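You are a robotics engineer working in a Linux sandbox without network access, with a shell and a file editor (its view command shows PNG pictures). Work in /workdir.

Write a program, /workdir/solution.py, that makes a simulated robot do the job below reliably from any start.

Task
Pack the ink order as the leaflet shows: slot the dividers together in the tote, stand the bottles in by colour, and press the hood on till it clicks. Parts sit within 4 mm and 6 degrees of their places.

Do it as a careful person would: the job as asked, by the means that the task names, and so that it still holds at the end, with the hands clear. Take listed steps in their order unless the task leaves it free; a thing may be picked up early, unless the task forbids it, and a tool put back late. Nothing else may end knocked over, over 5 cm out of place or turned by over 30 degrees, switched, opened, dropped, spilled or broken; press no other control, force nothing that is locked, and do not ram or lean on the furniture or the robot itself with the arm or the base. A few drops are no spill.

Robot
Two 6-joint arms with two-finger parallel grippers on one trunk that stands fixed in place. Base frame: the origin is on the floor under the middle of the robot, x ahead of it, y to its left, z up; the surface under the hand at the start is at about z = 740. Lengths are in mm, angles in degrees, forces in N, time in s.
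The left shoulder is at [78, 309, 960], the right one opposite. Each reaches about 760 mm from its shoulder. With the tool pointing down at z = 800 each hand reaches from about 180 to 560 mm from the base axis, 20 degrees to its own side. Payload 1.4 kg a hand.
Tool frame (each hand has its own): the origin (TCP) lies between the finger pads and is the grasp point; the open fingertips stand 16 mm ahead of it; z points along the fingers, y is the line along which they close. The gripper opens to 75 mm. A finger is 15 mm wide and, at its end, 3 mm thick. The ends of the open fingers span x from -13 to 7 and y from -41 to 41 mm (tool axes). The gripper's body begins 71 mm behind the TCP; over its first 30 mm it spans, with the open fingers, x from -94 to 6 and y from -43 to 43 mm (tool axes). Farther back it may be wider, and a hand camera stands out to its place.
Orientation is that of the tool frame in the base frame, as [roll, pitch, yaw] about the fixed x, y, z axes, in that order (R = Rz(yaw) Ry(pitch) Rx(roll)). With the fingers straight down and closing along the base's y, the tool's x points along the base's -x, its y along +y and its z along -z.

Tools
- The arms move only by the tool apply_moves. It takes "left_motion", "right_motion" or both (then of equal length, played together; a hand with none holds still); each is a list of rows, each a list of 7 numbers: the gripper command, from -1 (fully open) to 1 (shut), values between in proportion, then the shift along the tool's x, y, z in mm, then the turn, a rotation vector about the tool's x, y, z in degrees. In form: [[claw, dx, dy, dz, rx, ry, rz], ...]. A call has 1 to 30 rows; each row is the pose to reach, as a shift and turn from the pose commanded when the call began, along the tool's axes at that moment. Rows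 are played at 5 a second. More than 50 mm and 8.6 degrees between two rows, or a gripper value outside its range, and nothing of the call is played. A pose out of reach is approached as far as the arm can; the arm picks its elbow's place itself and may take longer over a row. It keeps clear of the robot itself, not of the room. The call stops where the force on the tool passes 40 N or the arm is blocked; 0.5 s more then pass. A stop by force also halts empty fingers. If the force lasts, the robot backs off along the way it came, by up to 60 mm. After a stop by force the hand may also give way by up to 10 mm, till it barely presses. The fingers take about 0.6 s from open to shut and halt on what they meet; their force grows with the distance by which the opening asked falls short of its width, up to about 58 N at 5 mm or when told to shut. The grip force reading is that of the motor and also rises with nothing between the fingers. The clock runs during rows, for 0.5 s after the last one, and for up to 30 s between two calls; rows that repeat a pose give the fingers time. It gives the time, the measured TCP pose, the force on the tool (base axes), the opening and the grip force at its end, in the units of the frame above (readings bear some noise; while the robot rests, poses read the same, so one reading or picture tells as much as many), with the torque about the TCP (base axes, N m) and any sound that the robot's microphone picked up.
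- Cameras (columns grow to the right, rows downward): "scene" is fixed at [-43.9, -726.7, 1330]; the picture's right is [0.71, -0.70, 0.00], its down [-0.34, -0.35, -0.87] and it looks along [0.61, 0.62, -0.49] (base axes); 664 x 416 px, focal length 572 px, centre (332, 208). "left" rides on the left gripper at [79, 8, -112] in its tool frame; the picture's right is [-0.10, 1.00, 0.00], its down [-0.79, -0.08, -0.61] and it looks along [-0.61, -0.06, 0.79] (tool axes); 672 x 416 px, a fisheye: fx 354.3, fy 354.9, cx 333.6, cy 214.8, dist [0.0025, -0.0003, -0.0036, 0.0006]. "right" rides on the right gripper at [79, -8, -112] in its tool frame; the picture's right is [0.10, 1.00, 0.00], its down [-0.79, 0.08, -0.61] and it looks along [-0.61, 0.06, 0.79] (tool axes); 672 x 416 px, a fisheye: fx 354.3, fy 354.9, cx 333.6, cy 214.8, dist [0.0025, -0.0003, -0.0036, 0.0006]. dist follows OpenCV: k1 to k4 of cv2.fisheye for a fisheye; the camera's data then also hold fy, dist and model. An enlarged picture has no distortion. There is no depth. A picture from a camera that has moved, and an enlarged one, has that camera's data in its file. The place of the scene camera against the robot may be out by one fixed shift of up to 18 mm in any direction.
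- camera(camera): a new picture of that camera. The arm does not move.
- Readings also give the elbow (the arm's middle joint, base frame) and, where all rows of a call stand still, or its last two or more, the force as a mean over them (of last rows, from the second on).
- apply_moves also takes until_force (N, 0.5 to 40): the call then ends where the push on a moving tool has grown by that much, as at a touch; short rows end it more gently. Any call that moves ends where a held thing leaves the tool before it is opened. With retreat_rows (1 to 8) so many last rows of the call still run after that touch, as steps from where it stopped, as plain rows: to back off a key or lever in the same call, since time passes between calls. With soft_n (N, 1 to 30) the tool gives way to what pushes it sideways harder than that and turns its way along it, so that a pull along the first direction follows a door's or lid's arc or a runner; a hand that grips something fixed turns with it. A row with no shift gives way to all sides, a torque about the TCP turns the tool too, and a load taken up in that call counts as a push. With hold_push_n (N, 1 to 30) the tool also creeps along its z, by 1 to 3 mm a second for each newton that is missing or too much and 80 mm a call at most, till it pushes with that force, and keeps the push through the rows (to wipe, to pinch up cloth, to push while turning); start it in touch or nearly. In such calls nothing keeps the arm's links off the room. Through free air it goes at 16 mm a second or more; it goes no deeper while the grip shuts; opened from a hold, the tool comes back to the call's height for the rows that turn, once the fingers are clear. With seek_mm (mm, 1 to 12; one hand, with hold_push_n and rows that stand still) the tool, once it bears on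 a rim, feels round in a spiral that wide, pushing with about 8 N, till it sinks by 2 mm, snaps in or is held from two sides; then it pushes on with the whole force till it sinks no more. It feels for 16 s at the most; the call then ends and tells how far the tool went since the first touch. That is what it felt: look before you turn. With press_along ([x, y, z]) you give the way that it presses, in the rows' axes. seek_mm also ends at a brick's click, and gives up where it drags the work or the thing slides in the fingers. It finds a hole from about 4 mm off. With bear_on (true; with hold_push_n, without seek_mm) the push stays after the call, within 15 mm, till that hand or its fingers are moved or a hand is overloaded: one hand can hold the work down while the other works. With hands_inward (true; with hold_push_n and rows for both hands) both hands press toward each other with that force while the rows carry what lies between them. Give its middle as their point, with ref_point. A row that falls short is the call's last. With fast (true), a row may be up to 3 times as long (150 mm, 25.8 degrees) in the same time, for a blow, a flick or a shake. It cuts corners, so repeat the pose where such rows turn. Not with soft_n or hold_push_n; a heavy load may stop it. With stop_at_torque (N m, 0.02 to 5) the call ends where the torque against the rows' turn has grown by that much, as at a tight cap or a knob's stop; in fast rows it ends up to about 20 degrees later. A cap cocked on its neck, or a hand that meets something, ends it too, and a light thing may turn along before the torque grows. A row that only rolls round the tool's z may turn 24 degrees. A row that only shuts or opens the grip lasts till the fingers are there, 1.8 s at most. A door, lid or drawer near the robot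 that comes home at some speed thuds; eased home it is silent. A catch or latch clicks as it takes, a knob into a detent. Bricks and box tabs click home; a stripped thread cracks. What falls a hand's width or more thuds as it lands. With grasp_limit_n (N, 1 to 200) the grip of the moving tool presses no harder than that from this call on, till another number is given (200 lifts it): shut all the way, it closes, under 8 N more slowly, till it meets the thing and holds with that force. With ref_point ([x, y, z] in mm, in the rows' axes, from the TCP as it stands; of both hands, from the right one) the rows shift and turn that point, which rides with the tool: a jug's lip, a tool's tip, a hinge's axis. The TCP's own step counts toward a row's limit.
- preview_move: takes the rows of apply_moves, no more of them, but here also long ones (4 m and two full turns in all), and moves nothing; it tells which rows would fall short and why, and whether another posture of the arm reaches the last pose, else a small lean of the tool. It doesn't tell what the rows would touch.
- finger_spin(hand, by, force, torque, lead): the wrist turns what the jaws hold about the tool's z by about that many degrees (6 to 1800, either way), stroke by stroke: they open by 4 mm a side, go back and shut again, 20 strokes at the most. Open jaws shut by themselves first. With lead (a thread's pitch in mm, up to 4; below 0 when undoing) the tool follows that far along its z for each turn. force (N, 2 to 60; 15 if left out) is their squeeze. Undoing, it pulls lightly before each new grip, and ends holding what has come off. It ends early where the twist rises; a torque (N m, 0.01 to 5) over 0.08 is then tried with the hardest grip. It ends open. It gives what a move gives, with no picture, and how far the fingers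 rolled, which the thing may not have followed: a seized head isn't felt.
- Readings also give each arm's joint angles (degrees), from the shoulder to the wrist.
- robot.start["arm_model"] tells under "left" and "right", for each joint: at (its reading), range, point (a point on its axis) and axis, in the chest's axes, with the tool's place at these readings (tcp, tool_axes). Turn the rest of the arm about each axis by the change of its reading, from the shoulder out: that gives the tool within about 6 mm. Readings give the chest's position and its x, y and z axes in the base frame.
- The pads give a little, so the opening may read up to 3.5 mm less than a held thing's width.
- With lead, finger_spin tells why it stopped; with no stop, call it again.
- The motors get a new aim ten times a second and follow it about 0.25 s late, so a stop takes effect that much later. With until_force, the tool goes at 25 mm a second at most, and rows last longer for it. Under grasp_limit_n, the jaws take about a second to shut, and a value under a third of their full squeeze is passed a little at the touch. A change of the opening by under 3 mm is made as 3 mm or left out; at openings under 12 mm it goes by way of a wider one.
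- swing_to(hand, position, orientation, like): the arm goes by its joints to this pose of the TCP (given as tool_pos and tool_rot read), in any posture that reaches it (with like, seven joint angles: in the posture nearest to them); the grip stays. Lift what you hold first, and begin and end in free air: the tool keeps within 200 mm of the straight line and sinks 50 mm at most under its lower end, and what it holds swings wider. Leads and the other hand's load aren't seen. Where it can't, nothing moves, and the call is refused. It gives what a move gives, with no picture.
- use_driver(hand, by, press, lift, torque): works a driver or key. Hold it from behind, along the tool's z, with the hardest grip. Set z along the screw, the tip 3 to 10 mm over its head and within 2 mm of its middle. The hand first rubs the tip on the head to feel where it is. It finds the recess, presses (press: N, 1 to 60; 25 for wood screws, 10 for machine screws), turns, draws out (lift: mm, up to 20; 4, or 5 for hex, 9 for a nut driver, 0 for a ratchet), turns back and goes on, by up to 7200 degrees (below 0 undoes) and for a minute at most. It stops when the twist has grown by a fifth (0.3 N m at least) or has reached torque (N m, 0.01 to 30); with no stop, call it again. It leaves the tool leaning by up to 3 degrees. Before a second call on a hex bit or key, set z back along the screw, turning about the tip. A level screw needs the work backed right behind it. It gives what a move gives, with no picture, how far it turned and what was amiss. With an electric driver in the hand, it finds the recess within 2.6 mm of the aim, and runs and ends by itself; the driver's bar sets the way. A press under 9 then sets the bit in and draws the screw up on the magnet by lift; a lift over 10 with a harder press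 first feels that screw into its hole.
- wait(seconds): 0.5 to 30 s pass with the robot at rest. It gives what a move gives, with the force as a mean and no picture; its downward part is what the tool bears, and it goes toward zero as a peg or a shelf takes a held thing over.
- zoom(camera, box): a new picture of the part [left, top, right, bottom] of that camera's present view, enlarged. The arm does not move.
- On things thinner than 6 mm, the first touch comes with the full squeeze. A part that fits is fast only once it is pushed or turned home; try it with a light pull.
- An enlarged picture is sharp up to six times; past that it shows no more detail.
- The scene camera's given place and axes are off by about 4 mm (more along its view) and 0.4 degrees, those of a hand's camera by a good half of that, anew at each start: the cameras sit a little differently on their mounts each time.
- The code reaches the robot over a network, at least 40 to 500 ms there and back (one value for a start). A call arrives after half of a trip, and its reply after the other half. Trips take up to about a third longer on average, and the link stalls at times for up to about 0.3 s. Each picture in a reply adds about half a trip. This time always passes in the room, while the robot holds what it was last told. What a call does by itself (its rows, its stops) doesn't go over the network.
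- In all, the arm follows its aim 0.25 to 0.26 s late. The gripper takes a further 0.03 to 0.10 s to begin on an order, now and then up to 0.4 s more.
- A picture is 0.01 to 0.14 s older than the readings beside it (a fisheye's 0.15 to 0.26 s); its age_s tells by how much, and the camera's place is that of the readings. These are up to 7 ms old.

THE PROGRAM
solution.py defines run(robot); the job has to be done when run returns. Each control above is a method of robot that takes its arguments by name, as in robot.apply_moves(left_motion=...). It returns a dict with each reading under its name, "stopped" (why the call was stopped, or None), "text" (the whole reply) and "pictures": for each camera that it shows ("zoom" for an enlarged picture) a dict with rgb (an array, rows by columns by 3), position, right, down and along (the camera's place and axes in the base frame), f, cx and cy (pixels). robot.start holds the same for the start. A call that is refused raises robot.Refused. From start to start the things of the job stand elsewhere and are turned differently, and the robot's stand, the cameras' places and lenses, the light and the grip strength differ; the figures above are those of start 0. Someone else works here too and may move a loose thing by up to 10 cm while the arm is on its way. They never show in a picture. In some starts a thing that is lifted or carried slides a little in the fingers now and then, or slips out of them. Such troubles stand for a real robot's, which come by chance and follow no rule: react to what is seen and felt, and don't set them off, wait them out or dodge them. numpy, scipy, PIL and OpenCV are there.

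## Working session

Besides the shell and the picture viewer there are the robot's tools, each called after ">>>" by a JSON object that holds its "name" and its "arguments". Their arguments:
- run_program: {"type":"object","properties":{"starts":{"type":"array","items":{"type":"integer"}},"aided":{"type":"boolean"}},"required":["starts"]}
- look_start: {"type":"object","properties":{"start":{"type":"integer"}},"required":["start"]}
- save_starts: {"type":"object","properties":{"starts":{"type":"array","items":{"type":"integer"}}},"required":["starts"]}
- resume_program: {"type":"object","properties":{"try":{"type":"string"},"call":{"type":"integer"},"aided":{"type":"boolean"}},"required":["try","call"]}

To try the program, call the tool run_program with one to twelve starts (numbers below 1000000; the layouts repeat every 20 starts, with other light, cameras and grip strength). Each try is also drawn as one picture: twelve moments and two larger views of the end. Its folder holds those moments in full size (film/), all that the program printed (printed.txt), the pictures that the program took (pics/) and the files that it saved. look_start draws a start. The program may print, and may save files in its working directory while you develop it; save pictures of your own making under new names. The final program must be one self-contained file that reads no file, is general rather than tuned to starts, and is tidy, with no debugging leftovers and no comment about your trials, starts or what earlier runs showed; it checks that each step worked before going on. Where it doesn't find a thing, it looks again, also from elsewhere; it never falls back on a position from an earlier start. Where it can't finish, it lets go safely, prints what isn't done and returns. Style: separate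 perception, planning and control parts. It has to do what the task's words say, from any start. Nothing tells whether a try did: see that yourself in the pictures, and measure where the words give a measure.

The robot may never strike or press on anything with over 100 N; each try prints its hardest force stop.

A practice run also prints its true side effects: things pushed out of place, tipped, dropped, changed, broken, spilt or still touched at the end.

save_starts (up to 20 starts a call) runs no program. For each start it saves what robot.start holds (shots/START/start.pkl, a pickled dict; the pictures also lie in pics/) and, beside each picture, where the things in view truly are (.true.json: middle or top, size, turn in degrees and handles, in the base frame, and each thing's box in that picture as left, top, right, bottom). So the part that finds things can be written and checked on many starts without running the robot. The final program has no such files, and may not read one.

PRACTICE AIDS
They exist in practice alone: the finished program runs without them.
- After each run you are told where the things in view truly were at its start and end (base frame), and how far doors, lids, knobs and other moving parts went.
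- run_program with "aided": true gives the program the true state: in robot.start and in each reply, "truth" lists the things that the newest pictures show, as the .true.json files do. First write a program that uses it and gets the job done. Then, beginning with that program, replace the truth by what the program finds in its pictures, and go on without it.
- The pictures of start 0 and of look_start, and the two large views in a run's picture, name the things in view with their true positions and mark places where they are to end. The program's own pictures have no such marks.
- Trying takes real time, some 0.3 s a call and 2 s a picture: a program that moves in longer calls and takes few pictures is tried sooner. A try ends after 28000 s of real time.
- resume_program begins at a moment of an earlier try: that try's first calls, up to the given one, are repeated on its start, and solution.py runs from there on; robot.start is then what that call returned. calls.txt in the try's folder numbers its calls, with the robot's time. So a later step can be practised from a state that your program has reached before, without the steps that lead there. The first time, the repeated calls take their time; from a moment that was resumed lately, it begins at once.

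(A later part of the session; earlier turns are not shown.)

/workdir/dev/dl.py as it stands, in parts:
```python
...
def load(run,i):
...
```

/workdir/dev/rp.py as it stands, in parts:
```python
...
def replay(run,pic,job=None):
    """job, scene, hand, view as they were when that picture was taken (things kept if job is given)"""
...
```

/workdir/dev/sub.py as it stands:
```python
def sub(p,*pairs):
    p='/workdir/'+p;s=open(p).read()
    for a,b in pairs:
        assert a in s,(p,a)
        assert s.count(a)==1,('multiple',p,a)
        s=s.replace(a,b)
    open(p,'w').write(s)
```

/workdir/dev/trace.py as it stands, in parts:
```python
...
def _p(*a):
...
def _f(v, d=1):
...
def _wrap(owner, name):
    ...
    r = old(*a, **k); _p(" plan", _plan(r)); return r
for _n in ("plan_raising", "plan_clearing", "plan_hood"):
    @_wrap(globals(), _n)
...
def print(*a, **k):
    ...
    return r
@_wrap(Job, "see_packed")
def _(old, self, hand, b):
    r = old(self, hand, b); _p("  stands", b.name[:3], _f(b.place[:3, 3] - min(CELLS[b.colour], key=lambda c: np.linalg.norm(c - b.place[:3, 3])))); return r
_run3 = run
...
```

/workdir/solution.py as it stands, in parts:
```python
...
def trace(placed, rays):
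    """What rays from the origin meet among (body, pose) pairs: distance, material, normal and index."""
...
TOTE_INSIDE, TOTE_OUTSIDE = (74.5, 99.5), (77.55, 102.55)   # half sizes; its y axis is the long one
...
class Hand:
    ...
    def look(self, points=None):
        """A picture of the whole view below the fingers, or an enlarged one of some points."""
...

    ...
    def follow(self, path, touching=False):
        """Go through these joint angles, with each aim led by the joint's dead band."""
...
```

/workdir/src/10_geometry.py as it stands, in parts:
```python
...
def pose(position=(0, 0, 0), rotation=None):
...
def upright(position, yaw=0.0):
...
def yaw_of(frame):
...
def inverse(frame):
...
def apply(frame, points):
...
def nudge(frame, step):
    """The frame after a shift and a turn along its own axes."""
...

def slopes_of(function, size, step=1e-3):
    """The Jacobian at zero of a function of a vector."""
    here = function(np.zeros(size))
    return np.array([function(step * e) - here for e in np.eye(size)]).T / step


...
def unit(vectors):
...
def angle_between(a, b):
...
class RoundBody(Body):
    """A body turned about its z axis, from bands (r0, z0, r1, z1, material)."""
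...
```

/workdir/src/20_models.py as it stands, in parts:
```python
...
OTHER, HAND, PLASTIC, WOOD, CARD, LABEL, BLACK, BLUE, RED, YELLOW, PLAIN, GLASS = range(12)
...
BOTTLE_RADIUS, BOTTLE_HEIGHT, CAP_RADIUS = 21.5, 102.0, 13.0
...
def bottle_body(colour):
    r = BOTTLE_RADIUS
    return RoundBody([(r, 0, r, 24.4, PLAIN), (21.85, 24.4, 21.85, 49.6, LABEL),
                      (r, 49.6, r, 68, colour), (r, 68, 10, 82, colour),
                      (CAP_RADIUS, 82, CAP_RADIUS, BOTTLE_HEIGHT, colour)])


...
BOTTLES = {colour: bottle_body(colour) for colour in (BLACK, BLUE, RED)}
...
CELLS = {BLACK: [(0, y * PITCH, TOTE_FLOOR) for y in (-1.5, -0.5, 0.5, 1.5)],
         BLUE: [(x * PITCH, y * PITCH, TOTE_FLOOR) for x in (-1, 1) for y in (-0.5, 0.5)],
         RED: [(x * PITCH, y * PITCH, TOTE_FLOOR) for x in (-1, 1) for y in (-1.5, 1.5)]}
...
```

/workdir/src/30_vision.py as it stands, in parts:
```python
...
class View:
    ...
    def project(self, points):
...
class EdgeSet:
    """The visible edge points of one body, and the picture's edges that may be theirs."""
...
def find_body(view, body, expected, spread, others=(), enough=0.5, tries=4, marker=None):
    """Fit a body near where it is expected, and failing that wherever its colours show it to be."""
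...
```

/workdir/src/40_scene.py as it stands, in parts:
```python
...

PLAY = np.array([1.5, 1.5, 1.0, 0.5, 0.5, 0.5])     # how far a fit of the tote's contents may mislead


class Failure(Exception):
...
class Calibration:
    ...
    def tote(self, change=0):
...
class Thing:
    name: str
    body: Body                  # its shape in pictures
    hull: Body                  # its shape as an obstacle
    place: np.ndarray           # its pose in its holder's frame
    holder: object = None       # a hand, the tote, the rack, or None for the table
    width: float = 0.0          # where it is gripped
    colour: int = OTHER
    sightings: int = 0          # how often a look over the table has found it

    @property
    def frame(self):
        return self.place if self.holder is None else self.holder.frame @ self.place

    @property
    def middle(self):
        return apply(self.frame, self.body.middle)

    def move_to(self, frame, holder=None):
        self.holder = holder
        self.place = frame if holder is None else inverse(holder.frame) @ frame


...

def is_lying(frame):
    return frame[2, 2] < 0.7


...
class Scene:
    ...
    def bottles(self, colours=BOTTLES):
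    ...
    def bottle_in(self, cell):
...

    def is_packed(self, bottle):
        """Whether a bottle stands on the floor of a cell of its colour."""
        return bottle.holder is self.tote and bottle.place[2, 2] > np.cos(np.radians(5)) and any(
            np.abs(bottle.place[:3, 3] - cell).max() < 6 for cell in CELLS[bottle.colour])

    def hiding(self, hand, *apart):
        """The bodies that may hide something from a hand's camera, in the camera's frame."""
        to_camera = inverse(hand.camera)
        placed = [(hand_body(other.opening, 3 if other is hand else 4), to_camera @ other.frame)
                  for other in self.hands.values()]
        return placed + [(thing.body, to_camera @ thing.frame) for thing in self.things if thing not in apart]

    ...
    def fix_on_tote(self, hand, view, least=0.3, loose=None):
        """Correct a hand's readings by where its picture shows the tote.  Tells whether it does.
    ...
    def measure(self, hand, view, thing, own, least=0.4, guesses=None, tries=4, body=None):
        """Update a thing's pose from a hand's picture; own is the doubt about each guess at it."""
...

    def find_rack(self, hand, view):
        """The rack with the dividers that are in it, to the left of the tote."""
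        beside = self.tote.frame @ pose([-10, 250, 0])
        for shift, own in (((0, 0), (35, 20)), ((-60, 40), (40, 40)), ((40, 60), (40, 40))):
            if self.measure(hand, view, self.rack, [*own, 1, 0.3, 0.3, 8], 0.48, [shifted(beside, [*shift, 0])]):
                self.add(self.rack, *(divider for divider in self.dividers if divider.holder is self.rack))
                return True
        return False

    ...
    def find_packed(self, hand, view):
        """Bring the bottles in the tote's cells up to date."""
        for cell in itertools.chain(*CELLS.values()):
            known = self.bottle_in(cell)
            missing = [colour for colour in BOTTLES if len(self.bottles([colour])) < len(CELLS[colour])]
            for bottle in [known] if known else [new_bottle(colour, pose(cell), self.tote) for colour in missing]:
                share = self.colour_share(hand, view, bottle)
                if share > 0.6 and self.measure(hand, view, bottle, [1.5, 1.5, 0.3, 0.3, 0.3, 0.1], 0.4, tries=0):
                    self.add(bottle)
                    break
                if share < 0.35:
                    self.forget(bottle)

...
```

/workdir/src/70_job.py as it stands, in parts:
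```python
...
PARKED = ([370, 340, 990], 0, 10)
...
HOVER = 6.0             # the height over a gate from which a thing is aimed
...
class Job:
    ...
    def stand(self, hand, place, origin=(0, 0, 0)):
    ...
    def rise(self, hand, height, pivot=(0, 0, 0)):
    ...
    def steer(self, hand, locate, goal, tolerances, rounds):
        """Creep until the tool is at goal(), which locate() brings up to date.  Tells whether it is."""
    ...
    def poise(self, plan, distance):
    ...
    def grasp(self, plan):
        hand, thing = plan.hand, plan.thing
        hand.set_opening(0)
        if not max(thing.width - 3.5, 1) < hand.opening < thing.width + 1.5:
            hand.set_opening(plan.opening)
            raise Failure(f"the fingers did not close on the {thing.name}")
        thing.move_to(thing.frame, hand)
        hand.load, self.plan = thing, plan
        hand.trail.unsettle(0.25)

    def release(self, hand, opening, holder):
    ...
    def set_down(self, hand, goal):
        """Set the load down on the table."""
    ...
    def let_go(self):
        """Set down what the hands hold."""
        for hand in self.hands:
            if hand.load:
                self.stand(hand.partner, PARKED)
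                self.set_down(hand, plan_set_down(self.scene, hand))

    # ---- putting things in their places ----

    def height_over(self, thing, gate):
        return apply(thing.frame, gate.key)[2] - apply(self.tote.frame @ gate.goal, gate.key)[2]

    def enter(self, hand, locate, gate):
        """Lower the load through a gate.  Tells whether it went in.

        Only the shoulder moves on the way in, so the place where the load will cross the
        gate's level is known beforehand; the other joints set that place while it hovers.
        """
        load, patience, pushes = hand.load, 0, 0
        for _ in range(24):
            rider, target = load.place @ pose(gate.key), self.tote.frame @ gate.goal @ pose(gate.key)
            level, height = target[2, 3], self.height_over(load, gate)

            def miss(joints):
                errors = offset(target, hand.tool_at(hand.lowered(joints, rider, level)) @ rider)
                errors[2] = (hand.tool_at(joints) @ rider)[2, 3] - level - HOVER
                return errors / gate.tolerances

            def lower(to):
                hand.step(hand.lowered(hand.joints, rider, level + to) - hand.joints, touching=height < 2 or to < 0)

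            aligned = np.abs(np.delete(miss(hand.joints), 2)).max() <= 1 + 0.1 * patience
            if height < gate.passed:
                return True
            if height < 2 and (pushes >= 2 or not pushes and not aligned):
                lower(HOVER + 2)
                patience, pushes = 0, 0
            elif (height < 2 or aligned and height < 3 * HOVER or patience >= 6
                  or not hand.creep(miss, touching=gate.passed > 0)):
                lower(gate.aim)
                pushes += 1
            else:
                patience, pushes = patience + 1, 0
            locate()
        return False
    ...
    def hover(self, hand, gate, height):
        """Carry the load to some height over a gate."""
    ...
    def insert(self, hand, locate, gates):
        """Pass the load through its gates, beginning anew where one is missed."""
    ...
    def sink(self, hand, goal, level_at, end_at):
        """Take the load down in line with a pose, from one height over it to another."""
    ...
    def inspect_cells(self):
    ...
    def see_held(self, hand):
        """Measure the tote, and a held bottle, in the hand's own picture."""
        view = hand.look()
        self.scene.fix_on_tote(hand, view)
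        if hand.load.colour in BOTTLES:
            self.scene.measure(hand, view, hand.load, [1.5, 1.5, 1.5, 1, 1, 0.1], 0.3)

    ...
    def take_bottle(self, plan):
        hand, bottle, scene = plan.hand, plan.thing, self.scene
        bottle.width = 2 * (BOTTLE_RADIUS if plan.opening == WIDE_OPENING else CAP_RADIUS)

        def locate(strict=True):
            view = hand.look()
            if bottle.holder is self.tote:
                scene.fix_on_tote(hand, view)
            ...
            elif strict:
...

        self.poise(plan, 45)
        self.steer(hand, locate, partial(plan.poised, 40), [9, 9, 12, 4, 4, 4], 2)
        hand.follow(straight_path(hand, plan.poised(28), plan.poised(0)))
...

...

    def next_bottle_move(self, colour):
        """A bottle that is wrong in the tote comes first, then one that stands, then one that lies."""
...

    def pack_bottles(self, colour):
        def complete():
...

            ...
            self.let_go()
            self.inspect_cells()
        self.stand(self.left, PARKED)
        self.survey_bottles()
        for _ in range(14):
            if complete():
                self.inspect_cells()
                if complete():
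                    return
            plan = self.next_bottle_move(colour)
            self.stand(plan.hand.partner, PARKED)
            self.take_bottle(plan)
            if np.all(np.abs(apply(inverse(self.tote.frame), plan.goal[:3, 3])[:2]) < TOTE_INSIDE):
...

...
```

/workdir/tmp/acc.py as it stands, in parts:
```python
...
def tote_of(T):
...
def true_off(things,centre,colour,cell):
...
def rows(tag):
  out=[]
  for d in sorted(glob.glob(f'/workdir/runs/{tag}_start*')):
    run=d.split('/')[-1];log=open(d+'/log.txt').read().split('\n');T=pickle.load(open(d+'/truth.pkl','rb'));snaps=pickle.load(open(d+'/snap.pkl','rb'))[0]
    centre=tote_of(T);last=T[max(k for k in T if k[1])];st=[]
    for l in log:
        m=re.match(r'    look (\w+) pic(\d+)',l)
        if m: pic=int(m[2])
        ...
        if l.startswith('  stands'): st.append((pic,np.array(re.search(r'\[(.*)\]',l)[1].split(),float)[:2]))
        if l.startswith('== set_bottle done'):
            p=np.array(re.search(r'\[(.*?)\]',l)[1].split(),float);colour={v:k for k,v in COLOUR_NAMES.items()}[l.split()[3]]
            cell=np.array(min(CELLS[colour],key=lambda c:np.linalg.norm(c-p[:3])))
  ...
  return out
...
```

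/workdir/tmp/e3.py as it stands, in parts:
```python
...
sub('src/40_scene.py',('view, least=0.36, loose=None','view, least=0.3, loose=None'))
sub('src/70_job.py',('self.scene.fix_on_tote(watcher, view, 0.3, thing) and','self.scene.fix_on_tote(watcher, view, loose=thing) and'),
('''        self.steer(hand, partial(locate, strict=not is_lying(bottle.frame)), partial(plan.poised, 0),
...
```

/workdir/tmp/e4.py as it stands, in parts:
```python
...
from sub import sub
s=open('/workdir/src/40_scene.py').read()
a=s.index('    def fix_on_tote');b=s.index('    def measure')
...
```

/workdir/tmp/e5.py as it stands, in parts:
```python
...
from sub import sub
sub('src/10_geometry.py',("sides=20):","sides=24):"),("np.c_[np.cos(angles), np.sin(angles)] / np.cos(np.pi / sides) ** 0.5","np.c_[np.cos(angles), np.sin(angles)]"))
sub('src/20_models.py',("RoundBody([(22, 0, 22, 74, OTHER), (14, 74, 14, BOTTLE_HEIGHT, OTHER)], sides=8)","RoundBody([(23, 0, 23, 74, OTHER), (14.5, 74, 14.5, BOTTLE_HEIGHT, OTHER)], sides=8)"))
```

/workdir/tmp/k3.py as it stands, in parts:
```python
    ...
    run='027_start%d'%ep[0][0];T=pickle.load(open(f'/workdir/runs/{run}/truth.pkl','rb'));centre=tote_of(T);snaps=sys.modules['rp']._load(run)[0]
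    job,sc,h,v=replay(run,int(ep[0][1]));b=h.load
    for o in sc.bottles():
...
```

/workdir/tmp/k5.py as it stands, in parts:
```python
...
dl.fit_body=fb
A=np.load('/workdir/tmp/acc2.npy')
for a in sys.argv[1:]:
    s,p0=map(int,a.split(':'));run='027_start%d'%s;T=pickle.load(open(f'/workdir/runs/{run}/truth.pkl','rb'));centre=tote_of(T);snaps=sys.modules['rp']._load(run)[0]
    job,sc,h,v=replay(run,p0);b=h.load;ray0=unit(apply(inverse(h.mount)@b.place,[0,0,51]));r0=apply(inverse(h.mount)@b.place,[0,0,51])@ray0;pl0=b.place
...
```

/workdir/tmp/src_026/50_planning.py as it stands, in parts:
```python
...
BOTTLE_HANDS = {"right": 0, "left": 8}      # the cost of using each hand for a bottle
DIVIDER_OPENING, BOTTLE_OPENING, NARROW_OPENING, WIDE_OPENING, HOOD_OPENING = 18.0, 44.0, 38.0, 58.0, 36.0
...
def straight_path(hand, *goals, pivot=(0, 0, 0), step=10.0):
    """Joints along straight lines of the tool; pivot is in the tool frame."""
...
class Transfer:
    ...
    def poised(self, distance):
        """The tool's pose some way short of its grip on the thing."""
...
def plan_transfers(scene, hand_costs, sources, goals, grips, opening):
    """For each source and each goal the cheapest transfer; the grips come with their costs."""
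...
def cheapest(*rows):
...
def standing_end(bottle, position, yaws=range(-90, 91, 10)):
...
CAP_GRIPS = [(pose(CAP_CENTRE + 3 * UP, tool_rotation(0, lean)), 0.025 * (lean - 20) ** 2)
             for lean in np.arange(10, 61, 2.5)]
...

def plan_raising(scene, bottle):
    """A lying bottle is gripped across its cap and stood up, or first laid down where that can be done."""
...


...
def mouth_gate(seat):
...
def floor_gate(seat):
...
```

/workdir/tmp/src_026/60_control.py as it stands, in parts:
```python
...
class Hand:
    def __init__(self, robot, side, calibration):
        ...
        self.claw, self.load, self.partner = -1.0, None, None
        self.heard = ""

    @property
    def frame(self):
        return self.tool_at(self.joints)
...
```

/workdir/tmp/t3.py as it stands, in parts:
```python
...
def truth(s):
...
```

```bash
cd /workdir; cat dev/dl.py; python - <<'E'
import sys;sys.path.insert(0,'dev')
from sub import sub
sub('src/10_geometry.py',('''def slopes_of(''','''def spread_about(point, doubts):
    """The covariance of a frame's shift and turn, from the doubts about those of one of its points."""
    slopes = np.eye(6)
    slopes[:3, 3:] = np.radians(np.cross(np.eye(3), point))
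    return slopes @ np.diag(np.square(doubts)) @ slopes.T


def slopes_of('''))
sub('src/40_scene.py',('''    def find_rack(''','''    def measure_held(self, hand, view):
        """A held bottle may slide and swing in the fingers; its distance, which shows poorly, stays as gripped."""
        bottle, spread = hand.load, spread_about(inverse(hand.gripped)[:3, 3], IN_FINGERS)
        fit = find_body(view, bottle.body, inverse(hand.mount) @ hand.gripped, spread, self.hiding(hand, bottle))
        if fit.support >= 0.3 and fit.points >= 15:
            bottle.place = hand.mount @ fit.frame

    def find_rack('''),('''may mislead
''','''may mislead
IN_FINGERS = [0.3, 1.5, 2.0, 1.0, 1.5, 0.1]         # how far a bottle may shift and turn about the grip
'''))
sub('src/60_control.py',('''        self.heard = ""

    @property
    def frame''','''        self.gripped = None             # the load's pose in the hand as the fingers closed
        self.heard = ""

    @property
    def frame'''))
sub('src/70_job.py',('''        hand.load, self.plan = thing, plan
''','''        hand.load, hand.gripped, self.plan = thing, thing.place, plan
'''),('''            self.scene.measure(hand, view, hand.load, [1.5, 1.5, 1.5, 1, 1, 0.1], 0.3)''','''            self.scene.measure_held(hand, view)'''))
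E
python - <<'E'
import sys;sys.path.insert(0,'/workdir/dev')
from dl import *
p=np.array([3.,4,93]);S=np.eye(6);S[:3,3:]=np.radians(np.cross(np.eye(3),p))
for w in np.eye(3):
    st=S@np.r_[0,0,0,w];print(apply(nudge(np.eye(4),st),p)-p)
E
sed -i 's/job,sc,h,v=replay(run,int(ep\[0\]\[1\]));b=h.load/job,sc,h,v=replay(run,int(ep[0][1]));b=h.load;h.gripped=b.place/' tmp/k3.py
export OMP_NUM_THREADS=1; time (python tmp/k3.py 0 & python tmp/k3.py 1; wait); python tmp/k3s.py
```

```text
import glob,json,pickle,sys,time
for _f in sorted(glob.glob('/workdir/src/[0-9]*.py')):
    exec(compile(open(_f).read(),_f,'exec'),globals())
np.set_printoptions(precision=2,suppress=True,linewidth=170)
def load(run,i):
    f=glob.glob(f'/workdir/runs/{run}*/pics/{i:03d}_*.png')[0]
    p=json.load(open(f[:-4]+'.json'));p['rgb']=cv2.imread(f)[:,:,::-1]
    return View(p)
def draw(view,placed,idx=(0,),s=1,gain=None):
    im=view.rgb[:,:,::-1]
    im=np.clip(255*(im/np.percentile(im,98))**0.8,0,255).astype(np.uint8)
    im=cv2.resize(im,None,fx=s,fy=s,interpolation=cv2.INTER_CUBIC)
    for i in idx:
        e=EdgeSet(view,placed,i,1.5,3.0); sup=e.support(e.moved(placed[i][1]))
        for p,q in zip(e.pixels,sup):
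            cv2.circle(im,tuple(int(round(x)) for x in ((p+.5)*s-.5)*8),int(8*(1 if s==1 else 1.3)),(0,255,0) if q>.25 else (0,0,255),-1,cv2.LINE_AA,3)
    return im
def tile(ims,cols,out='/workdir/tmp/a.png',scale=1):
    H=max(i.shape[0] for i in ims);W=max(i.shape[1] for i in ims)
    ims=[np.pad(i,((0,H-i.shape[0]),(0,W-i.shape[1]),(0,0))) for i in ims]
    while len(ims)%cols: ims.append(ims[0]*0)
    im=np.vstack([np.hstack(ims[i:i+cols]) for i in range(0,len(ims),cols)])
    if scale!=1: im=cv2.resize(im,None,fx=scale,fy=scale,interpolation=cv2.INTER_AREA)
    cv2.imwrite(out,im)
def mount(side):
    s=1 if side=='left' else -1
    return pose([79,8*s,-112],nearest_rotation([[-.1*s,1,0],[-.79,-.08*s,-.61],[-.61,-.06*s,.79]]))
def label(im,t):
    cv2.putText(im,t,(3,18),0,.55,(0,255,255),1,cv2.LINE_AA);return im
def calibrate(make,P,fixed,groups,iters=6,verbose=True):
    """groups: list of [views, frame, others]; refines P and frames"""
    keys=[k for k in P if k not in fixed]
    for it in range(iters):
        B=make(**P);Bs=[make(**{**P,k:P[k]+.001}) for k in keys]
        n=len(keys)+6*len(groups);H=np.eye(n)*1e-2;g=np.zeros(n)
        for gi,(vs,T,oth) in enumerate(groups):
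            eye=inverse(T)[:3,3];O=B.outline(eye,2.0001)[0]
            if isinstance(B,RoundBody):
                from scipy.spatial import cKDTree
                dO=[]
                for b in Bs:
                    o=b.outline(eye,2.0001)[0];d=o[cKDTree(o).query(O)[1]]-O;d[np.linalg.norm(d,axis=1)>.01]=0;dO.append(d*1000)
            else:
                corners=lambda b:np.vstack([s.corners for s in b.solids]);C=corners(B);E=[];o=0
                for s in B.solids:
                    for e in s.edges: E.append([o+np.argmin(np.abs(s.corners-p).sum(1)) for p in e])
                    o+=len(s.corners)
                E=np.array(E);A=C[E[:,0]];D=C[E[:,1]]-A;dC=[(corners(b)-C)*1000 for b in Bs]
            for v in vs:
                e=EdgeSet(v,[(B,T),*oth],0,3.5 if it<iters/2 else 1.2,2.0001)
                if len(e.points)<10: continue
                gaps,w=e.pull(T,1.5 if it<iters/3 else .6 if it<iters*2/3 else .25);now=e.moved(T);p0=e.points.copy()
                if isinstance(B,RoundBody):
                    j=cKDTree(O).query(p0)[1];dP=[d[j] for d in dO]
                else:
                    lam=np.clip(((p0[:,None]-A)*D).sum(2)/(D*D).sum(1),0,1);d=np.linalg.norm(A+lam[...,None]*D-p0[:,None],axis=2);j=d.argmin(1);l=lam[np.arange(len(j)),j][:,None]
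                    dP=[(1-l)*d[E[j,0]]+l*d[E[j,1]] for d in dC]
                J=np.zeros((n,len(gaps)))
                for ki in range(len(keys)):
                    e.points=p0+.01*dP[ki];J[ki]=(e.moved(T)-now)/.01
                e.points=p0
                J[len(keys)+6*gi:len(keys)+6*gi+6]=np.array([e.moved(nudge(T,.01*x))-now for x in np.eye(6)])/.01
                H+=(J*w)@J.T;g+=J@(w*gaps)
        x=np.linalg.solve(H+np.diag([.5]*len(keys)+[0]*6*len(groups)),g)
        for k,d in zip(keys,x): P[k]+=d
        for i,G in enumerate(groups): G[1]=nudge(G[1],x[len(keys)+6*i:len(keys)+6*i+6])
        if verbose and it>=iters-2: print({k:round(float(v),2) for k,v in P.items()})
    return P
def multi(view,body,T,spread,oth=(),n=12,reach=10,seed=0):
    rng=np.random.default_rng(seed)
    fs=[fit_body(view,body,T,spread,oth,reach,start=nudge(T,rng.normal(size=6)*np.array(spread)*(.7 if i else 0))) for i in range(n)]
    return max(fs,key=lambda f:f.support*min(1,f.points/max(g.points for g in fs)*1.3))
def survey(s):
    """views and replies of the survey: list of (side, view, reply, commanded)"""
    d=glob.glob(f'/workdir/runs/00[78]_start{s}')[0]
    fs=sorted(glob.glob(d+'/pics/*_zoom.png'));log=pickle.load(open(d+'/log.pkl','rb'));out=[];last={}
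    for side,G,r in log:
        if side+'_tool_pos' in r: last[side]=r
        else:
            f=fs.pop(0);p=json.load(open(f[:-4]+'.json'));p['rgb']=cv2.imread(f)[:,:,::-1]
            out.append((side,View(p),last[side],G))
    return out
def start_of(s): return pickle.load(open(f'/workdir/shots/{s}/start.pkl','rb'))
def bgr(v): return np.ascontiguousarray(v.rgb[:,:,::-1]).astype(np.uint8)
def rp(r,side): return pose(r[side+'_tool_pos'],Rotation.from_euler('xyz',r[side+'_tool_rot'],degrees=True).as_matrix())
def plot(series,w=900,h=170,marks=True):
    """series: list of panels; a panel is (title,[(x,y),...])"""
    ims=[];cols=[(0,0,220),(0,150,0),(220,0,0),(0,150,200),(180,0,180),(90,90,90)]
    for title,cs in series:
        im=np.full((h,w,3),255,np.uint8);X=np.concatenate([np.asarray(c[0],float) for c in cs]);Y=np.concatenate([np.asarray(c[1],float) for c in cs])
        f=lambda x,y:np.c_[45+(np.asarray(x)-X.min())/(np.ptp(X)+1e-9)*(w-55),h-14-(np.asarray(y)-Y.min())/(np.ptp(Y)+1e-9)*(h-28)].astype(np.int32)
        for y in np.linspace(Y.min(),Y.max(),5):
            p=f([X.min(),X.max()],[y,y]);cv2.line(im,tuple(p[0]),tuple(p[1]),(225,225,225));cv2.putText(im,'%.2f'%y,(0,p[0,1]+4),0,.38,(0,0,0))
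        for c,col in zip(cs,cols*9):
            p=f(*c[:2])
            if len(c)<3: cv2.polylines(im,[p],False,col,1,cv2.LINE_AA)
            if marks:
                for q in p: cv2.circle(im,tuple(q),2,col,-1)
        cv2.putText(im,f'{title}  x {X.min():.1f}..{X.max():.1f}',(50,11),0,.42,(0,0,0));ims.append(im)
    return np.vstack(ims)
[ 0.   -0.   -0.01]
[-0.    0.   -0.01]
[-0. -0.  0.]
h3-20            218 new [ 1.88  0.14 -1.24  2.26] sd [1.22 0.63 0.9  1.4 ]   old [ 2.38  0.27 -1.41  2.79] sd [1.76 0.84 1.18 2.01]
h60-76           163 new [ 1.8   0.17 -0.91  2.04] sd [0.8  0.58 1.04 1.03]   old [ 2.07  0.5  -0.83  2.23] sd [1.39 0.84 1.44 1.77]
h76-90           167 new [ 1.72  0.24 -0.97  1.99] sd [1.07 0.6  0.95 1.31]   old [ 1.75  0.34 -0.93  2.  ] sd [1.35 0.83 1.07 1.55]
h90-140          67 new [ 1.95  0.27 -1.07  2.24] sd [1.02 0.65 0.97 1.25]   old [ 2.23  0.6  -1.08  2.5 ] sd [1.27 1.05 0.97 1.41]
lean10-30 h-5    51 new [ 1.82  0.11 -1.6   2.42] sd [1.59 0.61 1.36 2.03]   old [ 2.1   0.16 -1.83  2.79] sd [1.66 0.61 1.44 2.12]
lean10-30 h60    112 new [ 1.19  0.17 -0.83  1.43] sd [0.82 0.53 1.02 1.22]   old [ 1.19  0.24 -1.01  1.58] sd [1.14 0.76 1.08 1.43]
lean30-42 h-5    105 new [ 1.76  0.17 -1.04  2.04] sd [0.91 0.57 0.47 0.92]   old [ 2.04  0.28 -1.21  2.37] sd [1.12 0.64 0.91 1.34]
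lean30-42 h60    186 new [ 2.    0.29 -1.2   2.34] sd [0.78 0.62 0.93 0.96]   old [ 1.96  0.49 -0.77  2.06] sd [1.01 0.93 1.15 1.26]
lean42-70 h-5    62 new [ 2.14  0.12 -1.28  2.49] sd [1.27 0.75 0.88 1.36]   old [ 3.17  0.35 -1.39  3.49] sd [2.37 1.2  1.24 2.59]
lean42-70 h60    99 new [ 2.08  0.12 -0.68  2.21] sd [1.09 0.62 0.95 1.3 ]   old [ 2.84  0.6  -1.07  3.09] sd [1.63 0.86 1.46 2.03]
col6 h-5         81 new [ 1.68  0.08 -0.98  1.95] sd [1.12 0.67 0.55 1.1 ]   old [ 1.61  0.1  -0.99  1.9 ] sd [1.01 0.63 0.82 1.11]
col6 h60         167 new [ 1.62  0.21 -0.95  1.9 ] sd [0.75 0.54 0.97 1.  ]   old [ 1.7   0.23 -0.76  1.87] sd [0.84 0.83 0.93 0.97]
col7 h-5         80 new [ 1.85  0.26 -1.29  2.26] sd [1.12 0.62 0.84 1.26]   old [ 2.68  0.32 -1.41  3.05] sd [2.02 0.69 1.1  2.22]
col7 h60         141 new [ 1.92  0.32 -0.92  2.12] sd [1.24 0.67 1.09 1.53]   old [ 2.27  0.52 -0.91  2.43] sd [1.62 0.9  1.35 1.95]
col8 h-5         57 new [ 2.2   0.05 -1.53  2.7 ] sd [1.4  0.59 1.22 1.78]   old [ 3.04  0.44 -1.99  3.69] sd [1.81 1.17 1.44 2.18]
col8 h60         89 new [ 1.9   0.06 -1.08  2.23] sd [0.71 0.56 0.85 0.85]   old [ 1.97  0.73 -1.21  2.38] sd [1.59 0.84 1.42 1.94]
real	4m34.746s
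user	8m53.300s
sys	0m7.912s
```

```bash
cd /workdir; grep -n "measure_held\|gripped" src/*.py | cut -c1-140; python - <<'E'
import pickle
T=pickle.load(open('/workdir/runs/027_start70/truth.pkl','rb'));k=max(T)
print([t for t in T[k] if 'bottle' in t['name']][0])
E
cat > tmp/k6.py <<'E'
# residuals of the bottle's outline by feature, held bottles, at the estimate and at a range 2.1 mm nearer
import sys;sys.path.insert(0,'/workdir/tmp')
from acc import *
A=np.load('/workdir/tmp/acc2.npy');part=int(sys.argv[1]);out=[]
A=A[(A[:,3]>62)]
for r in A[part::16]:
    job,sc,h,v=replay('027_start%d'%r[0],int(r[1]));b=h.load
    f=find_body(v,b.body,inverse(h.mount)@b.place,np.diag([2,2,2,1,1,.1])**2,sc.hiding(h,b),tries=1).frame
    e=EdgeSet(v,[(b.body,f),*sc.hiding(h,b)],0,1.5,2.0)
    j=(e.merits*np.exp(-.5*(e.places/3)**2)).argmax(1);gap=e.places[np.arange(len(j)),j]/e.scale;m=e.merits[np.arange(len(j)),j]
    outw=np.sum((v.project(apply(f,e.points*[1.01,1.01,1]))-e.pixels)*e.across,1)/e.scale/(.01*np.hypot(*e.points[:,:2].T))
    upw=np.sum((v.project(apply(f,e.points+[0,0,.1]))-e.pixels)*e.across,1)/e.scale/.1
    out+=[[r[2],r[4],p[2],np.hypot(*p[:2]),g,mm,o,u] for p,g,mm,o,u in zip(e.points,gap,m,outw,upw)]
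np.save(f'/workdir/tmp/k6_{part}.npy',np.array(out))
E
export OMP_NUM_THREADS=1; (python tmp/k6.py 0 & python tmp/k6.py 1; wait); python - <<'E'
import numpy as np
o=np.vstack([np.load(f'/workdir/tmp/k6_{k}.npy') for k in(0,1)])
ok=(o[:,5]>.2)&(abs(o[:,4])<1.3)
for c in(6,7,8):
  for n,lo,hi in(('foot',1,24),('label',25,49),('body',50,67.9),('shoulder',68.1,81.9),('cap',82.1,101.9)):
    m=(o[:,0]==c)&(o[:,2]>lo)&(o[:,2]<hi);k=m&ok
    if k.sum()>5:print(c,n,m.sum(),k.sum(),'outward %.2f sd %.2f'%(np.mean(o[k,4]*np.sign(o[k,6])),np.std(o[k,4]*np.sign(o[k,6]))))
  for z in(0,24.4,49.6,68,82,102):
    m=(o[:,0]==c)&(abs(o[:,2]-z)<.01);k=m&ok
    if k.sum()>5:print(c,'ring',z,m.sum(),k.sum(),'dr,dz',np.linalg.lstsq(o[k,6:8],o[k,4],rcond=.1)[0].round(2),'mean slopes',np.mean(o[k,6]*np.sign(o[k,7])).round(2))
E
```

```text
src/40_scene.py:90:    width: float = 0.0          # where it is gripped
src/40_scene.py:224:    def measure_held(self, hand, view):
src/40_scene.py:225:        """A held bottle may slide and swing in the fingers; its distance, which shows poorly, stays as gripped."""
src/40_scene.py:226:        bottle, spread = hand.load, spread_about(inverse(hand.gripped)[:3, 3], IN_FINGERS)
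src/40_scene.py:227:        fit = find_body(view, bottle.body, inverse(hand.mount) @ hand.gripped, spread, self.hiding(hand, bottle))
src/50_planning.py:211:    """A divider is gripped on its top edge between the slots, by fingers that lean along it.
src/50_planning.py:260:    """A lying bottle is gripped across its cap and stood up, or first laid down where that can be done."""
src/50_planning.py:284:    """The hood is gripped across its handle, by fingers that lean along it."""
src/60_control.py:53:        self.gripped = None             # the load's pose in the hand as the fingers closed
src/70_job.py:93:        hand.load, hand.gripped, self.plan = thing, thing.place, plan
src/70_job.py:264:            self.scene.measure_held(hand, view)
{'name': 'red ink bottle', 'centre': [484.0, -83.0, 799.0], 'size': [43.0, 43.0, 102.0], 'yaw': -130.0, 'tilt': 0, 'foot_top_z': [748.0, 850.0]}
6 foot 625 590 outward 0.35 sd 0.36
6 label 796 784 outward 0.32 sd 0.34
6 body 730 727 outward -0.11 sd 0.37
6 shoulder 247 241 outward -0.27 sd 0.39
6 ring 0 1110 1018 dr,dz [0.08 0.42] mean slopes -1.07
6 ring 24.4 2052 2040 dr,dz [0.41 0.5 ] mean slopes -0.96
6 ring 49.6 2044 2042 dr,dz [ 0.02 -0.05] mean slopes -0.65
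6 ring 68 1461 1347 dr,dz [-0.24 -0.01] mean slopes -0.23
6 ring 82 569 489 dr,dz [-0.32 -0.15] mean slopes -0.53
6 ring 102 662 647 dr,dz [-0.65  0.03] mean slopes -0.03
7 foot 553 518 outward 0.27 sd 0.39
7 label 732 708 outward 0.20 sd 0.39
7 body 658 540 outward -0.00 sd 0.39
7 shoulder 179 68 outward -0.37 sd 0.38
7 ring 0 905 843 dr,dz [0.08 0.44] mean slopes -1.08
7 ring 24.4 1876 1856 dr,dz [0.33 0.42] mean slopes -0.96
7 ring 49.6 1902 1794 dr,dz [ 0.01 -0.03] mean slopes -0.7
7 ring 68 1349 1030 dr,dz [-0.2  -0.04] mean slopes -0.4
7 ring 82 502 413 dr,dz [0.09 0.01] mean slopes -0.57
7 ring 102 636 319 dr,dz [-0.52 -0.31] mean slopes -0.24
8 foot 389 371 outward 0.26 sd 0.44
8 label 503 471 outward 0.20 sd 0.37
8 body 448 210 outward -0.12 sd 0.31
8 shoulder 192 56 outward -0.62 sd 0.32
8 ring 0 546 481 dr,dz [0.06 0.28] mean slopes -1.07
8 ring 24.4 1227 1219 dr,dz [0.31 0.37] mean slopes -0.93
8 ring 49.6 1284 1101 dr,dz [-0.02 -0.07] mean slopes -0.66
8 ring 68 843 526 dr,dz [-0.25 -0.16] mean slopes -0.37
8 ring 82 339 212 dr,dz [-0.03 -0.02] mean slopes -0.42
8 ring 102 319 151 dr,dz [-0.59 -0.28] mean slopes -0.18
```

```bash
cd /workdir; python - <<'E'
import sys;sys.path.insert(0,'dev')
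from sub import sub
sub('src/20_models.py',('''    r = BOTTLE_RADIUS
    return RoundBody([(r, 0, r, 24.4, PLAIN), (21.85, 24.4, 21.85, 49.6, LABEL),
                      (r, 49.6, r, 68, colour), (r, 68, 10, 82, colour),
                      (CAP_RADIUS, 82, CAP_RADIUS, BOTTLE_HEIGHT, colour)])''','''    """A bottle as it looks: rounded corners and gloss take a little off its upper part."""
    return RoundBody([(21.5, 0.2, 21.5, 24.5, PLAIN), (21.85, 24.5, 21.85, 49.6, LABEL),
                      (21.2, 49.6, 21.0, 68, colour), (21.0, 68, 9.5, 82, colour),
                      (12.8, 82, 12.2, BOTTLE_HEIGHT, colour)])'''))
E
cat > tmp/k6.py <<'E'
import sys;sys.path.insert(0,'/workdir/tmp')
from acc import *
A=np.load('/workdir/tmp/acc2.npy');part=int(sys.argv[1]);out=[];sh=[]
A=A[(A[:,3]>62)]
def old(colour):
    r=21.5
    return RoundBody([(r, 0, r, 24.4, PLAIN), (21.85, 24.4, 21.85, 49.6, LABEL),(r, 49.6, r, 68, colour), (r, 68, 10, 82, colour),(13, 82, 13, 102, colour)])
OLD={c:old(c) for c in BOTTLES}
for r in A[part::16]:
    job,sc,h,v=replay('027_start%d'%r[0],int(r[1]));b=h.load
    F=[find_body(v,B,inverse(h.mount)@b.place,np.diag([4,4,4,2,2,.1])**2,sc.hiding(h,b),tries=1) for B in(OLD[b.colour],b.body)];f=F[1].frame
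    sh.append([r[2],r[4],*[np.linalg.norm(apply(x.frame,[0,0,51])) for x in F],*[x.support for x in F],angle_between(F[0].frame[:3,2],f[:3,2])])
    e=EdgeSet(v,[(b.body,f),*sc.hiding(h,b)],0,1.5,2.0)
    j=(e.merits*np.exp(-.5*(e.places/3)**2)).argmax(1);gap=e.places[np.arange(len(j)),j]/e.scale;m=e.merits[np.arange(len(j)),j]
    outw=np.sum((v.project(apply(f,e.points*[1.01,1.01,1]))-e.pixels)*e.across,1)/e.scale/(.01*np.hypot(*e.points[:,:2].T))
    upw=np.sum((v.project(apply(f,e.points+[0,0,.1]))-e.pixels)*e.across,1)/e.scale/.1
    out+=[[r[2],r[4],p[2],np.hypot(*p[:2]),g,mm,o,u] for p,g,mm,o,u in zip(e.points,gap,m,outw,upw)]
np.savez(f'/workdir/tmp/k6_{part}.npz',o=np.array(out),s=np.array(sh))
E
cat > tmp/k6s.py <<'E'
import numpy as np
o,s=[np.vstack([np.load(f'/workdir/tmp/k6_{k}.npz')[n] for k in(0,1)]) for n in 'os']
ok=(o[:,5]>.2)&(abs(o[:,4])<1.3)
for c in(6,7,8):
  m=s[:,0]==c;print(c,'range change %.2f sd %.2f'%(np.mean(s[m,3]-s[m,2]),np.std(s[m,3]-s[m,2])),s[m,4:].mean(0).round(2))
for n,lo,hi in(('foot',1,24),('label',25,49),('body',50,67.9),('shoulder',68.1,81.9),('cap',82.1,101.9)):
    m=(o[:,2]>lo)&(o[:,2]<hi);k=m&ok
    if k.sum()>5:print(n,m.sum(),k.sum(),'outward %.2f sd %.2f'%(np.mean(o[k,4]*np.sign(o[k,6])),np.std(o[k,4]*np.sign(o[k,6]))))
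for z in(0,24.4,49.6,68,82,102):
    m=(abs(o[:,2]-z)<.3);k=m&ok
    if k.sum()>5:print('ring',z,m.sum(),k.sum(),'dr,dz',np.linalg.lstsq(o[k,6:8],o[k,4],rcond=.1)[0].round(2))
E
export OMP_NUM_THREADS=1; (python tmp/k6.py 0 & python tmp/k6.py 1; wait); python tmp/k6s.py
```

```text
6 range change -1.16 sd 0.51 [0.69 0.69 0.64]
7 range change -1.18 sd 0.73 [0.62 0.61 0.8 ]
8 range change -0.81 sd 0.96 [0.57 0.57 0.59]
foot 1737 1636 outward 0.24 sd 0.36
label 2052 1968 outward 0.13 sd 0.34
body 1760 1396 outward 0.07 sd 0.36
shoulder 594 365 outward -0.24 sd 0.41
ring 0 2595 2399 dr,dz [0.09 0.24]
ring 24.4 5135 5095 dr,dz [0.26 0.41]
ring 49.6 2697 2606 dr,dz [ 0.16 -0.04]
ring 68 3546 2829 dr,dz [-0.09  0.01]
ring 82 1403 1126 dr,dz [-0.15 -0.1 ]
ring 102 1655 1152 dr,dz [-0.53 -0.18]
```

```bash
cd /workdir; python - <<'E'
import sys;sys.path.insert(0,'dev')
from sub import sub
sub('src/20_models.py',('''[(21.5, 0.2, 21.5, 24.5, PLAIN), (21.85, 24.5, 21.85, 49.6, LABEL),
                      (21.2, 49.6, 21.0, 68, colour), (21.0, 68, 9.5, 82, colour),
                      (12.8, 82, 12.2, BOTTLE_HEIGHT, colour)]''','''[(21.5, 0.3, 21.5, 24.6, PLAIN), (21.75, 24.6, 21.75, 49.6, LABEL),
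                      (21.2, 49.6, 20.8, 68, colour), (20.8, 68, 9.2, 82, colour),
                      (12.6, 82, 11.7, 101.9, colour)]'''))
E
export OMP_NUM_THREADS=1; (python tmp/k6.py 0 & python tmp/k6.py 1; wait); python tmp/k6s.py
```

```text
6 range change -1.88 sd 0.73 [0.69 0.7  0.8 ]
7 range change -1.82 sd 0.87 [0.62 0.62 0.94]
8 range change -1.38 sd 0.92 [0.57 0.57 0.6 ]
foot 1802 1681 outward 0.21 sd 0.35
label 2026 1947 outward 0.15 sd 0.34
body 1839 1468 outward 0.10 sd 0.38
shoulder 583 358 outward -0.21 sd 0.43
ring 24.4 5230 5191 dr,dz [0.28 0.4 ]
ring 49.6 3098 2968 dr,dz [0.1  0.01]
ring 68 3572 2830 dr,dz [-0.04 -0.02]
ring 82 1350 1093 dr,dz [-0.05 -0.17]
ring 102 1621 1122 dr,dz [-0.46 -0.23]
```

```bash
cd /workdir; python - <<'E'
import sys;sys.path.insert(0,'dev')
from sub import sub
sub('src/40_scene.py',('''    def find_rack(''','''    def measure_packed(self, hand, view, bottle, least):
        """Update where in its cell a bottle stands, from a picture in which the tote has been found."""
        centred = upright(nearest_cell(bottle.place), yaw_of(bottle.place))
        return self.measure(hand, view, bottle, IN_CELL, least, [self.tote.frame @ centred], tries=1)

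    def find_rack('''),('''about the grip
''','''about the grip
IN_CELL = [2.5, 2.5, 0.1, 0.1, 0.1, 0.1]            # and in its cell
'''),('''def is_lying(''','''def nearest_cell(place):
    return min(itertools.chain(*CELLS.values()), key=lambda cell: np.linalg.norm(cell - place[:3, 3]))


def is_lying('''),('''self.measure(hand, view, bottle, [1.5, 1.5, 0.3, 0.3, 0.3, 0.1], 0.4, tries=0)''','''self.measure_packed(hand, view, bottle, 0.4)'''))
E
cat > tmp/k7.py <<'E'
# accuracy of measure_packed: after the rise, and at the inspections
import sys;sys.path.insert(0,'/workdir/tmp')
from acc import *
import dl,os;exec(os.environ.get('X',''),vars(dl))
part=int(sys.argv[1]);near=[];far=[];tag=sys.argv[2]
fits=[];old=dl.find_body
def fb(*a,**k):
    f=old(*a,**k);fits.append(f);return f
dl.find_body=fb
for d in sorted(glob.glob(f'/workdir/runs/{tag}_start*'))[part::2]:
    run=d.split('/')[-1];log=open(d+'/log.txt').read().split('\n');T=pickle.load(open(d+'/truth.pkl','rb'));centre=tote_of(T);st=[]
    for l in log:
        m=re.match(r'    look (\w+) pic(\d+)',l)
        if m: pic=int(m[2])
        if l.startswith('== set_bottle done'):
            p=np.array(re.search(r'\[(.*?)\]',l)[1].split(),float);cell=np.array(nearest_cell(pose(p[:3])))
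            job,sc,h,v=replay(run,pic);b=sc.bottle_in(cell);b.place=pose(cell);t=true_off(T[pic,True],centre,b.colour,cell)
            ok=sc.fix_on_tote(h,v,loose=b);sc.measure_packed(h,v,b,0);hd=unit((inverse(sc.tote.frame)@h.frame)[:2,2])
            near.append([int(run[9:]),pic,b.colour,*cell[:2],*t,*(b.place[:2,3]-cell[:2]),fits[-1].support,fits[-1].points,*hd,b.place[2,3]-cell[2],ok])
        if l.startswith('  packed'):
            job,sc,h,v=replay(run,pic);ok=sc.fix_on_tote(h,v)
            for b in sc.bottles():
                if b.holder is sc.tote:
                    cell=np.array(nearest_cell(b.place));t=true_off(T[pic,True],centre,b.colour,cell);sc.measure_packed(h,v,b,0);hd=unit((inverse(sc.tote.frame)@h.frame)[:2,2])
                    far.append([int(run[9:]),pic,b.colour,*cell[:2],*t,*(b.place[:2,3]-cell[:2]),fits[-1].support,fits[-1].points,*hd,b.place[2,3]-cell[2],ok])
np.savez(f'/workdir/tmp/k7_{part}.npz',near=np.array(near),far=np.array(far))
E
cat > tmp/k7s.py <<'E'
import numpy as np
np.set_printoptions(precision=2,suppress=True,linewidth=170)
for n in('near','far'):
    o=np.vstack([np.load(f'/workdir/tmp/k7_{k}.npz')[n] for k in(0,1)]);o=o[np.isfinite(o[:,5])]
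    e=o[:,7:9]-o[:,5:7];al=(e*o[:,11:13]).sum(1);ac=e[:,1]*o[:,11]-e[:,0]*o[:,12];r=np.hypot(*e.T)
    print(n,len(o),'along %.2f sd %.2f across %.2f sd %.2f'%(al.mean(),al.std(),ac.mean(),ac.std()),'pct',np.percentile(r,[50,90,97,100]),'support',np.percentile(o[:,9],[0,5,20,50]),'n',np.percentile(o[:,10],[0,5,20,50]),'tote ok',o[:,14].mean())
    for i in np.argsort(-r)[:7]:print('  ',o[i,[0,1,2,3,4,5,6,7,8,9,10,13]])
E
export OMP_NUM_THREADS=1; time (python tmp/k7.py 0 027 & python tmp/k7.py 1 027; wait); python tmp/k7s.py
```

```text
near 132 along 0.15 sd 0.74 across 0.11 sd 0.68 pct [0.79 1.58 2.12 2.51] support [0.17 0.27 0.33 0.4 ] n [32.  42.  51.2 60. ] tote ok 1.0
   [ 79.   162.     7.    50.    25.    -2.    -1.    -0.78   1.19   0.26  44.    -0.05]
   [ 75.   202.     8.    50.    75.    -2.    -4.    -1.57  -1.62   0.35  35.    -0.15]
   [ 75.   170.     7.   -50.    25.    -1.    -5.    -1.61  -2.73   0.32  62.    -0.02]
   [ 75.   251.     8.   -50.    75.    -3.    -5.    -3.21  -2.8    0.31  66.     0.2 ]
   [ 79.   240.     7.   -50.    25.    -1.    -4.    -1.11  -1.88   0.35  48.     0.09]
   [ 78.   122.     6.     0.   -25.    -3.    -4.    -2.21  -2.09   0.59  52.     0.22]
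   [ 72.   213.     8.    50.    75.    -2.    -1.    -3.87  -0.99   0.53  42.     0.21]
far 327 along -0.08 sd 0.54 across 0.01 sd 0.68 pct [0.7  1.35 1.63 2.09] support [0.25 0.35 0.45 0.53] n [31. 42. 47. 54.] tote ok 1.0
   [ 70.   254.     7.    50.   -25.    -1.     1.    -2.15  -0.75   0.54  47.    -0.31]
   [ 70.   195.     7.   -50.   -25.    -1.     1.    -1.81  -0.8    0.4   74.     0.66]
   [ 78.   201.     7.   -50.    25.    -3.    -4.    -3.18  -2.09   0.38  57.    -0.29]
   [ 75.   187.     7.    50.    25.    -2.    -4.    -2.49  -2.17   0.54  37.    -0.73]
   [ 75.   252.     7.   -50.    25.    -1.    -5.    -1.46  -3.19   0.37  63.    -0.2 ]
   [ 79.   298.     8.    50.    75.    -2.     3.    -2.89   1.39   0.54  52.    -0.44]
   [ 75.   252.     8.   -50.    75.    -3.    -5.    -3.33  -3.22   0.45  56.    -1.23]
real	1m59.322s
user	3m47.243s
sys	0m4.926s
```

```bash
cd /workdir; python - <<'E'
import sys;sys.path.insert(0,'dev')
from sub import sub
sub('src/40_scene.py',('''bottle, least):
        """Update where in its cell a bottle stands, from a picture in which the tote has been found."""
''','''bottle):
        """Update where in its cell a bottle stands, from a picture in which the tote has been found."""
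        least = 0.2 if bottle in self.things else 0.4
'''),('''self.measure_packed(hand, view, bottle, 0.4)''','''self.measure_packed(hand, view, bottle)'''),
('''has found it
''','''has found it
    corrections: int = 0        # how often it has been taken up again to centre it
'''),('''    def hiding(''','''    def is_off_centre(self, bottle):
        """Whether a packed bottle stands too far from the middle of its cell; each correction allows a little more."""
        return self.is_packed(bottle) and (np.linalg.norm((bottle.place[:3, 3] - nearest_cell(bottle.place))[:2])
                                           > OFF_CENTRE + 0.3 * bottle.corrections)

    def hiding('''),('''# and in its cell
''','''# and in its cell
OFF_CENTRE = 2.4                                    # how far from its cell's middle it may be left
'''))
sub('src/50_planning.py',('''def plan_raising(''','''def plan_centring(scene, bottle):
    """A grip on a bottle that stays in its cell."""
    end = standing_end(bottle, bottle.frame[:3, 3])
    return cheapest(*plan_transfers(scene, BOTTLE_HANDS, [end], [end], CAP_GRIPS, BOTTLE_OPENING))


def plan_raising('''))
s=open('src/70_job.py').read()
a=s.index('''        self.poise(plan, 45)
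        self.steer(hand, locate, partial(plan.poised, 40)''');b=s.index('    def next_bottle_move')
s=s[:a]+'''        self.stand(hand.partner, PARKED)
        self.poise(plan, 45)
        self.steer(hand, locate, partial(plan.poised, 40), [9, 9, 12, 4, 4, 4], 2)
        hand.follow(straight_path(hand, plan.poised(28), plan.poised(0)))
        self.steer(hand, partial(locate, strict=False), partial(plan.poised, 0), [3, 2.5, 2.5, 2, 2.5, 4], 3)
        self.grasp(plan)

    def move_bottle(self, plan):
        hand, goal = plan.hand, inverse(self.tote.frame) @ plan.goal
        self.take_bottle(plan)
        self.rise(hand, BOTTLE_HEIGHT + 15, hand.load.place[:3, 3])
        if np.all(np.abs(goal[:2, 3]) < TOTE_INSIDE):
            gate = mouth_gate(upright(nearest_cell(goal), yaw_of(goal)))
            self.hover(hand, gate, 42)
            self.insert(hand, partial(self.see_held, hand), [gate])
            self.set_bottle(hand)
        else:
            self.set_down(hand, plan.goal)

    def set_bottle(self, hand):
        """Stand a held bottle in the middle of the cell that it is in, and measure where it has come to stand."""
        bottle = hand.load
        place = inverse(self.tote.frame) @ bottle.frame
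        seat = upright(nearest_cell(place), yaw_of(place))
        self.sink(hand, seat, 55, HOVER + 2)
        self.insert(hand, partial(self.see_held, hand), [floor_gate(seat)])
        self.release(hand, BOTTLE_OPENING - 4, self.tote)
        bottle.place = seat
        self.rise(hand, 45)
        view = hand.look()
        if self.scene.fix_on_tote(hand, view, loose=bottle):
            self.scene.measure_packed(hand, view, bottle)

    def centre_bottles(self):
        """Set anew the bottles that stand off the middle of their cells."""
        for bottle in self.scene.bottles():
            while self.scene.is_off_centre(bottle):
                bottle.corrections += 1
                plan = plan_centring(self.scene, bottle)
                if plan.hand:
                    self.take_bottle(plan)
                    self.rise(plan.hand, HOVER + 2)
                    self.set_bottle(plan.hand)

'''+s[b:]
open('src/70_job.py','w').write(s)
sub('src/70_job.py',('''                self.inspect_cells()
                if complete():
                    return
            plan = self.next_bottle_move(colour)
            self.stand(plan.hand.partner, PARKED)
            self.take_bottle(plan)
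            if np.all(np.abs(apply(inverse(self.tote.frame), plan.goal[:3, 3])[:2]) < TOTE_INSIDE):
                self.set_bottle(plan)
            else:
                self.set_down(plan.hand, plan.goal)
''','''                self.inspect_cells()
                self.centre_bottles()
                if complete():
                    return
            self.move_bottle(self.next_bottle_move(colour))
            self.centre_bottles()
'''))
sub('dev/trace.py',('''@_wrap(Job, "see_packed")
def _(old, self, hand, b):
    r = old(self, hand, b); _p("  stands", b.name[:3], _f(b.place[:3, 3] - min(CELLS[b.colour], key=lambda c: np.linalg.norm(c - b.place[:3, 3])))); return r''',
'''@_wrap(Job, "set_bottle")
def _(old, self, hand):
    b = hand.load; r = old(self, hand); _p("  stands", b.name[:3], b.corrections, _f(nearest_cell(b.place)[:2], 0), _f(b.place[:3, 3] - nearest_cell(b.place))); return r'''),
('"plan_clearing", "plan_hood"','"plan_clearing", "plan_hood", "plan_centring"'))
E
./mk.sh dev/trace.py; python -m pyflakes solution.py 2>/dev/null | grep -v "redefinition" | head
```

```text
2436 solution.py
```

```bash
cd /workdir; sed -i 's/self.rise(plan.hand, HOVER + 2)/self.rise(plan.hand, 2 * HOVER)/' src/70_job.py; ./mk.sh dev/trace.py
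```

```text
2436 solution.py
```

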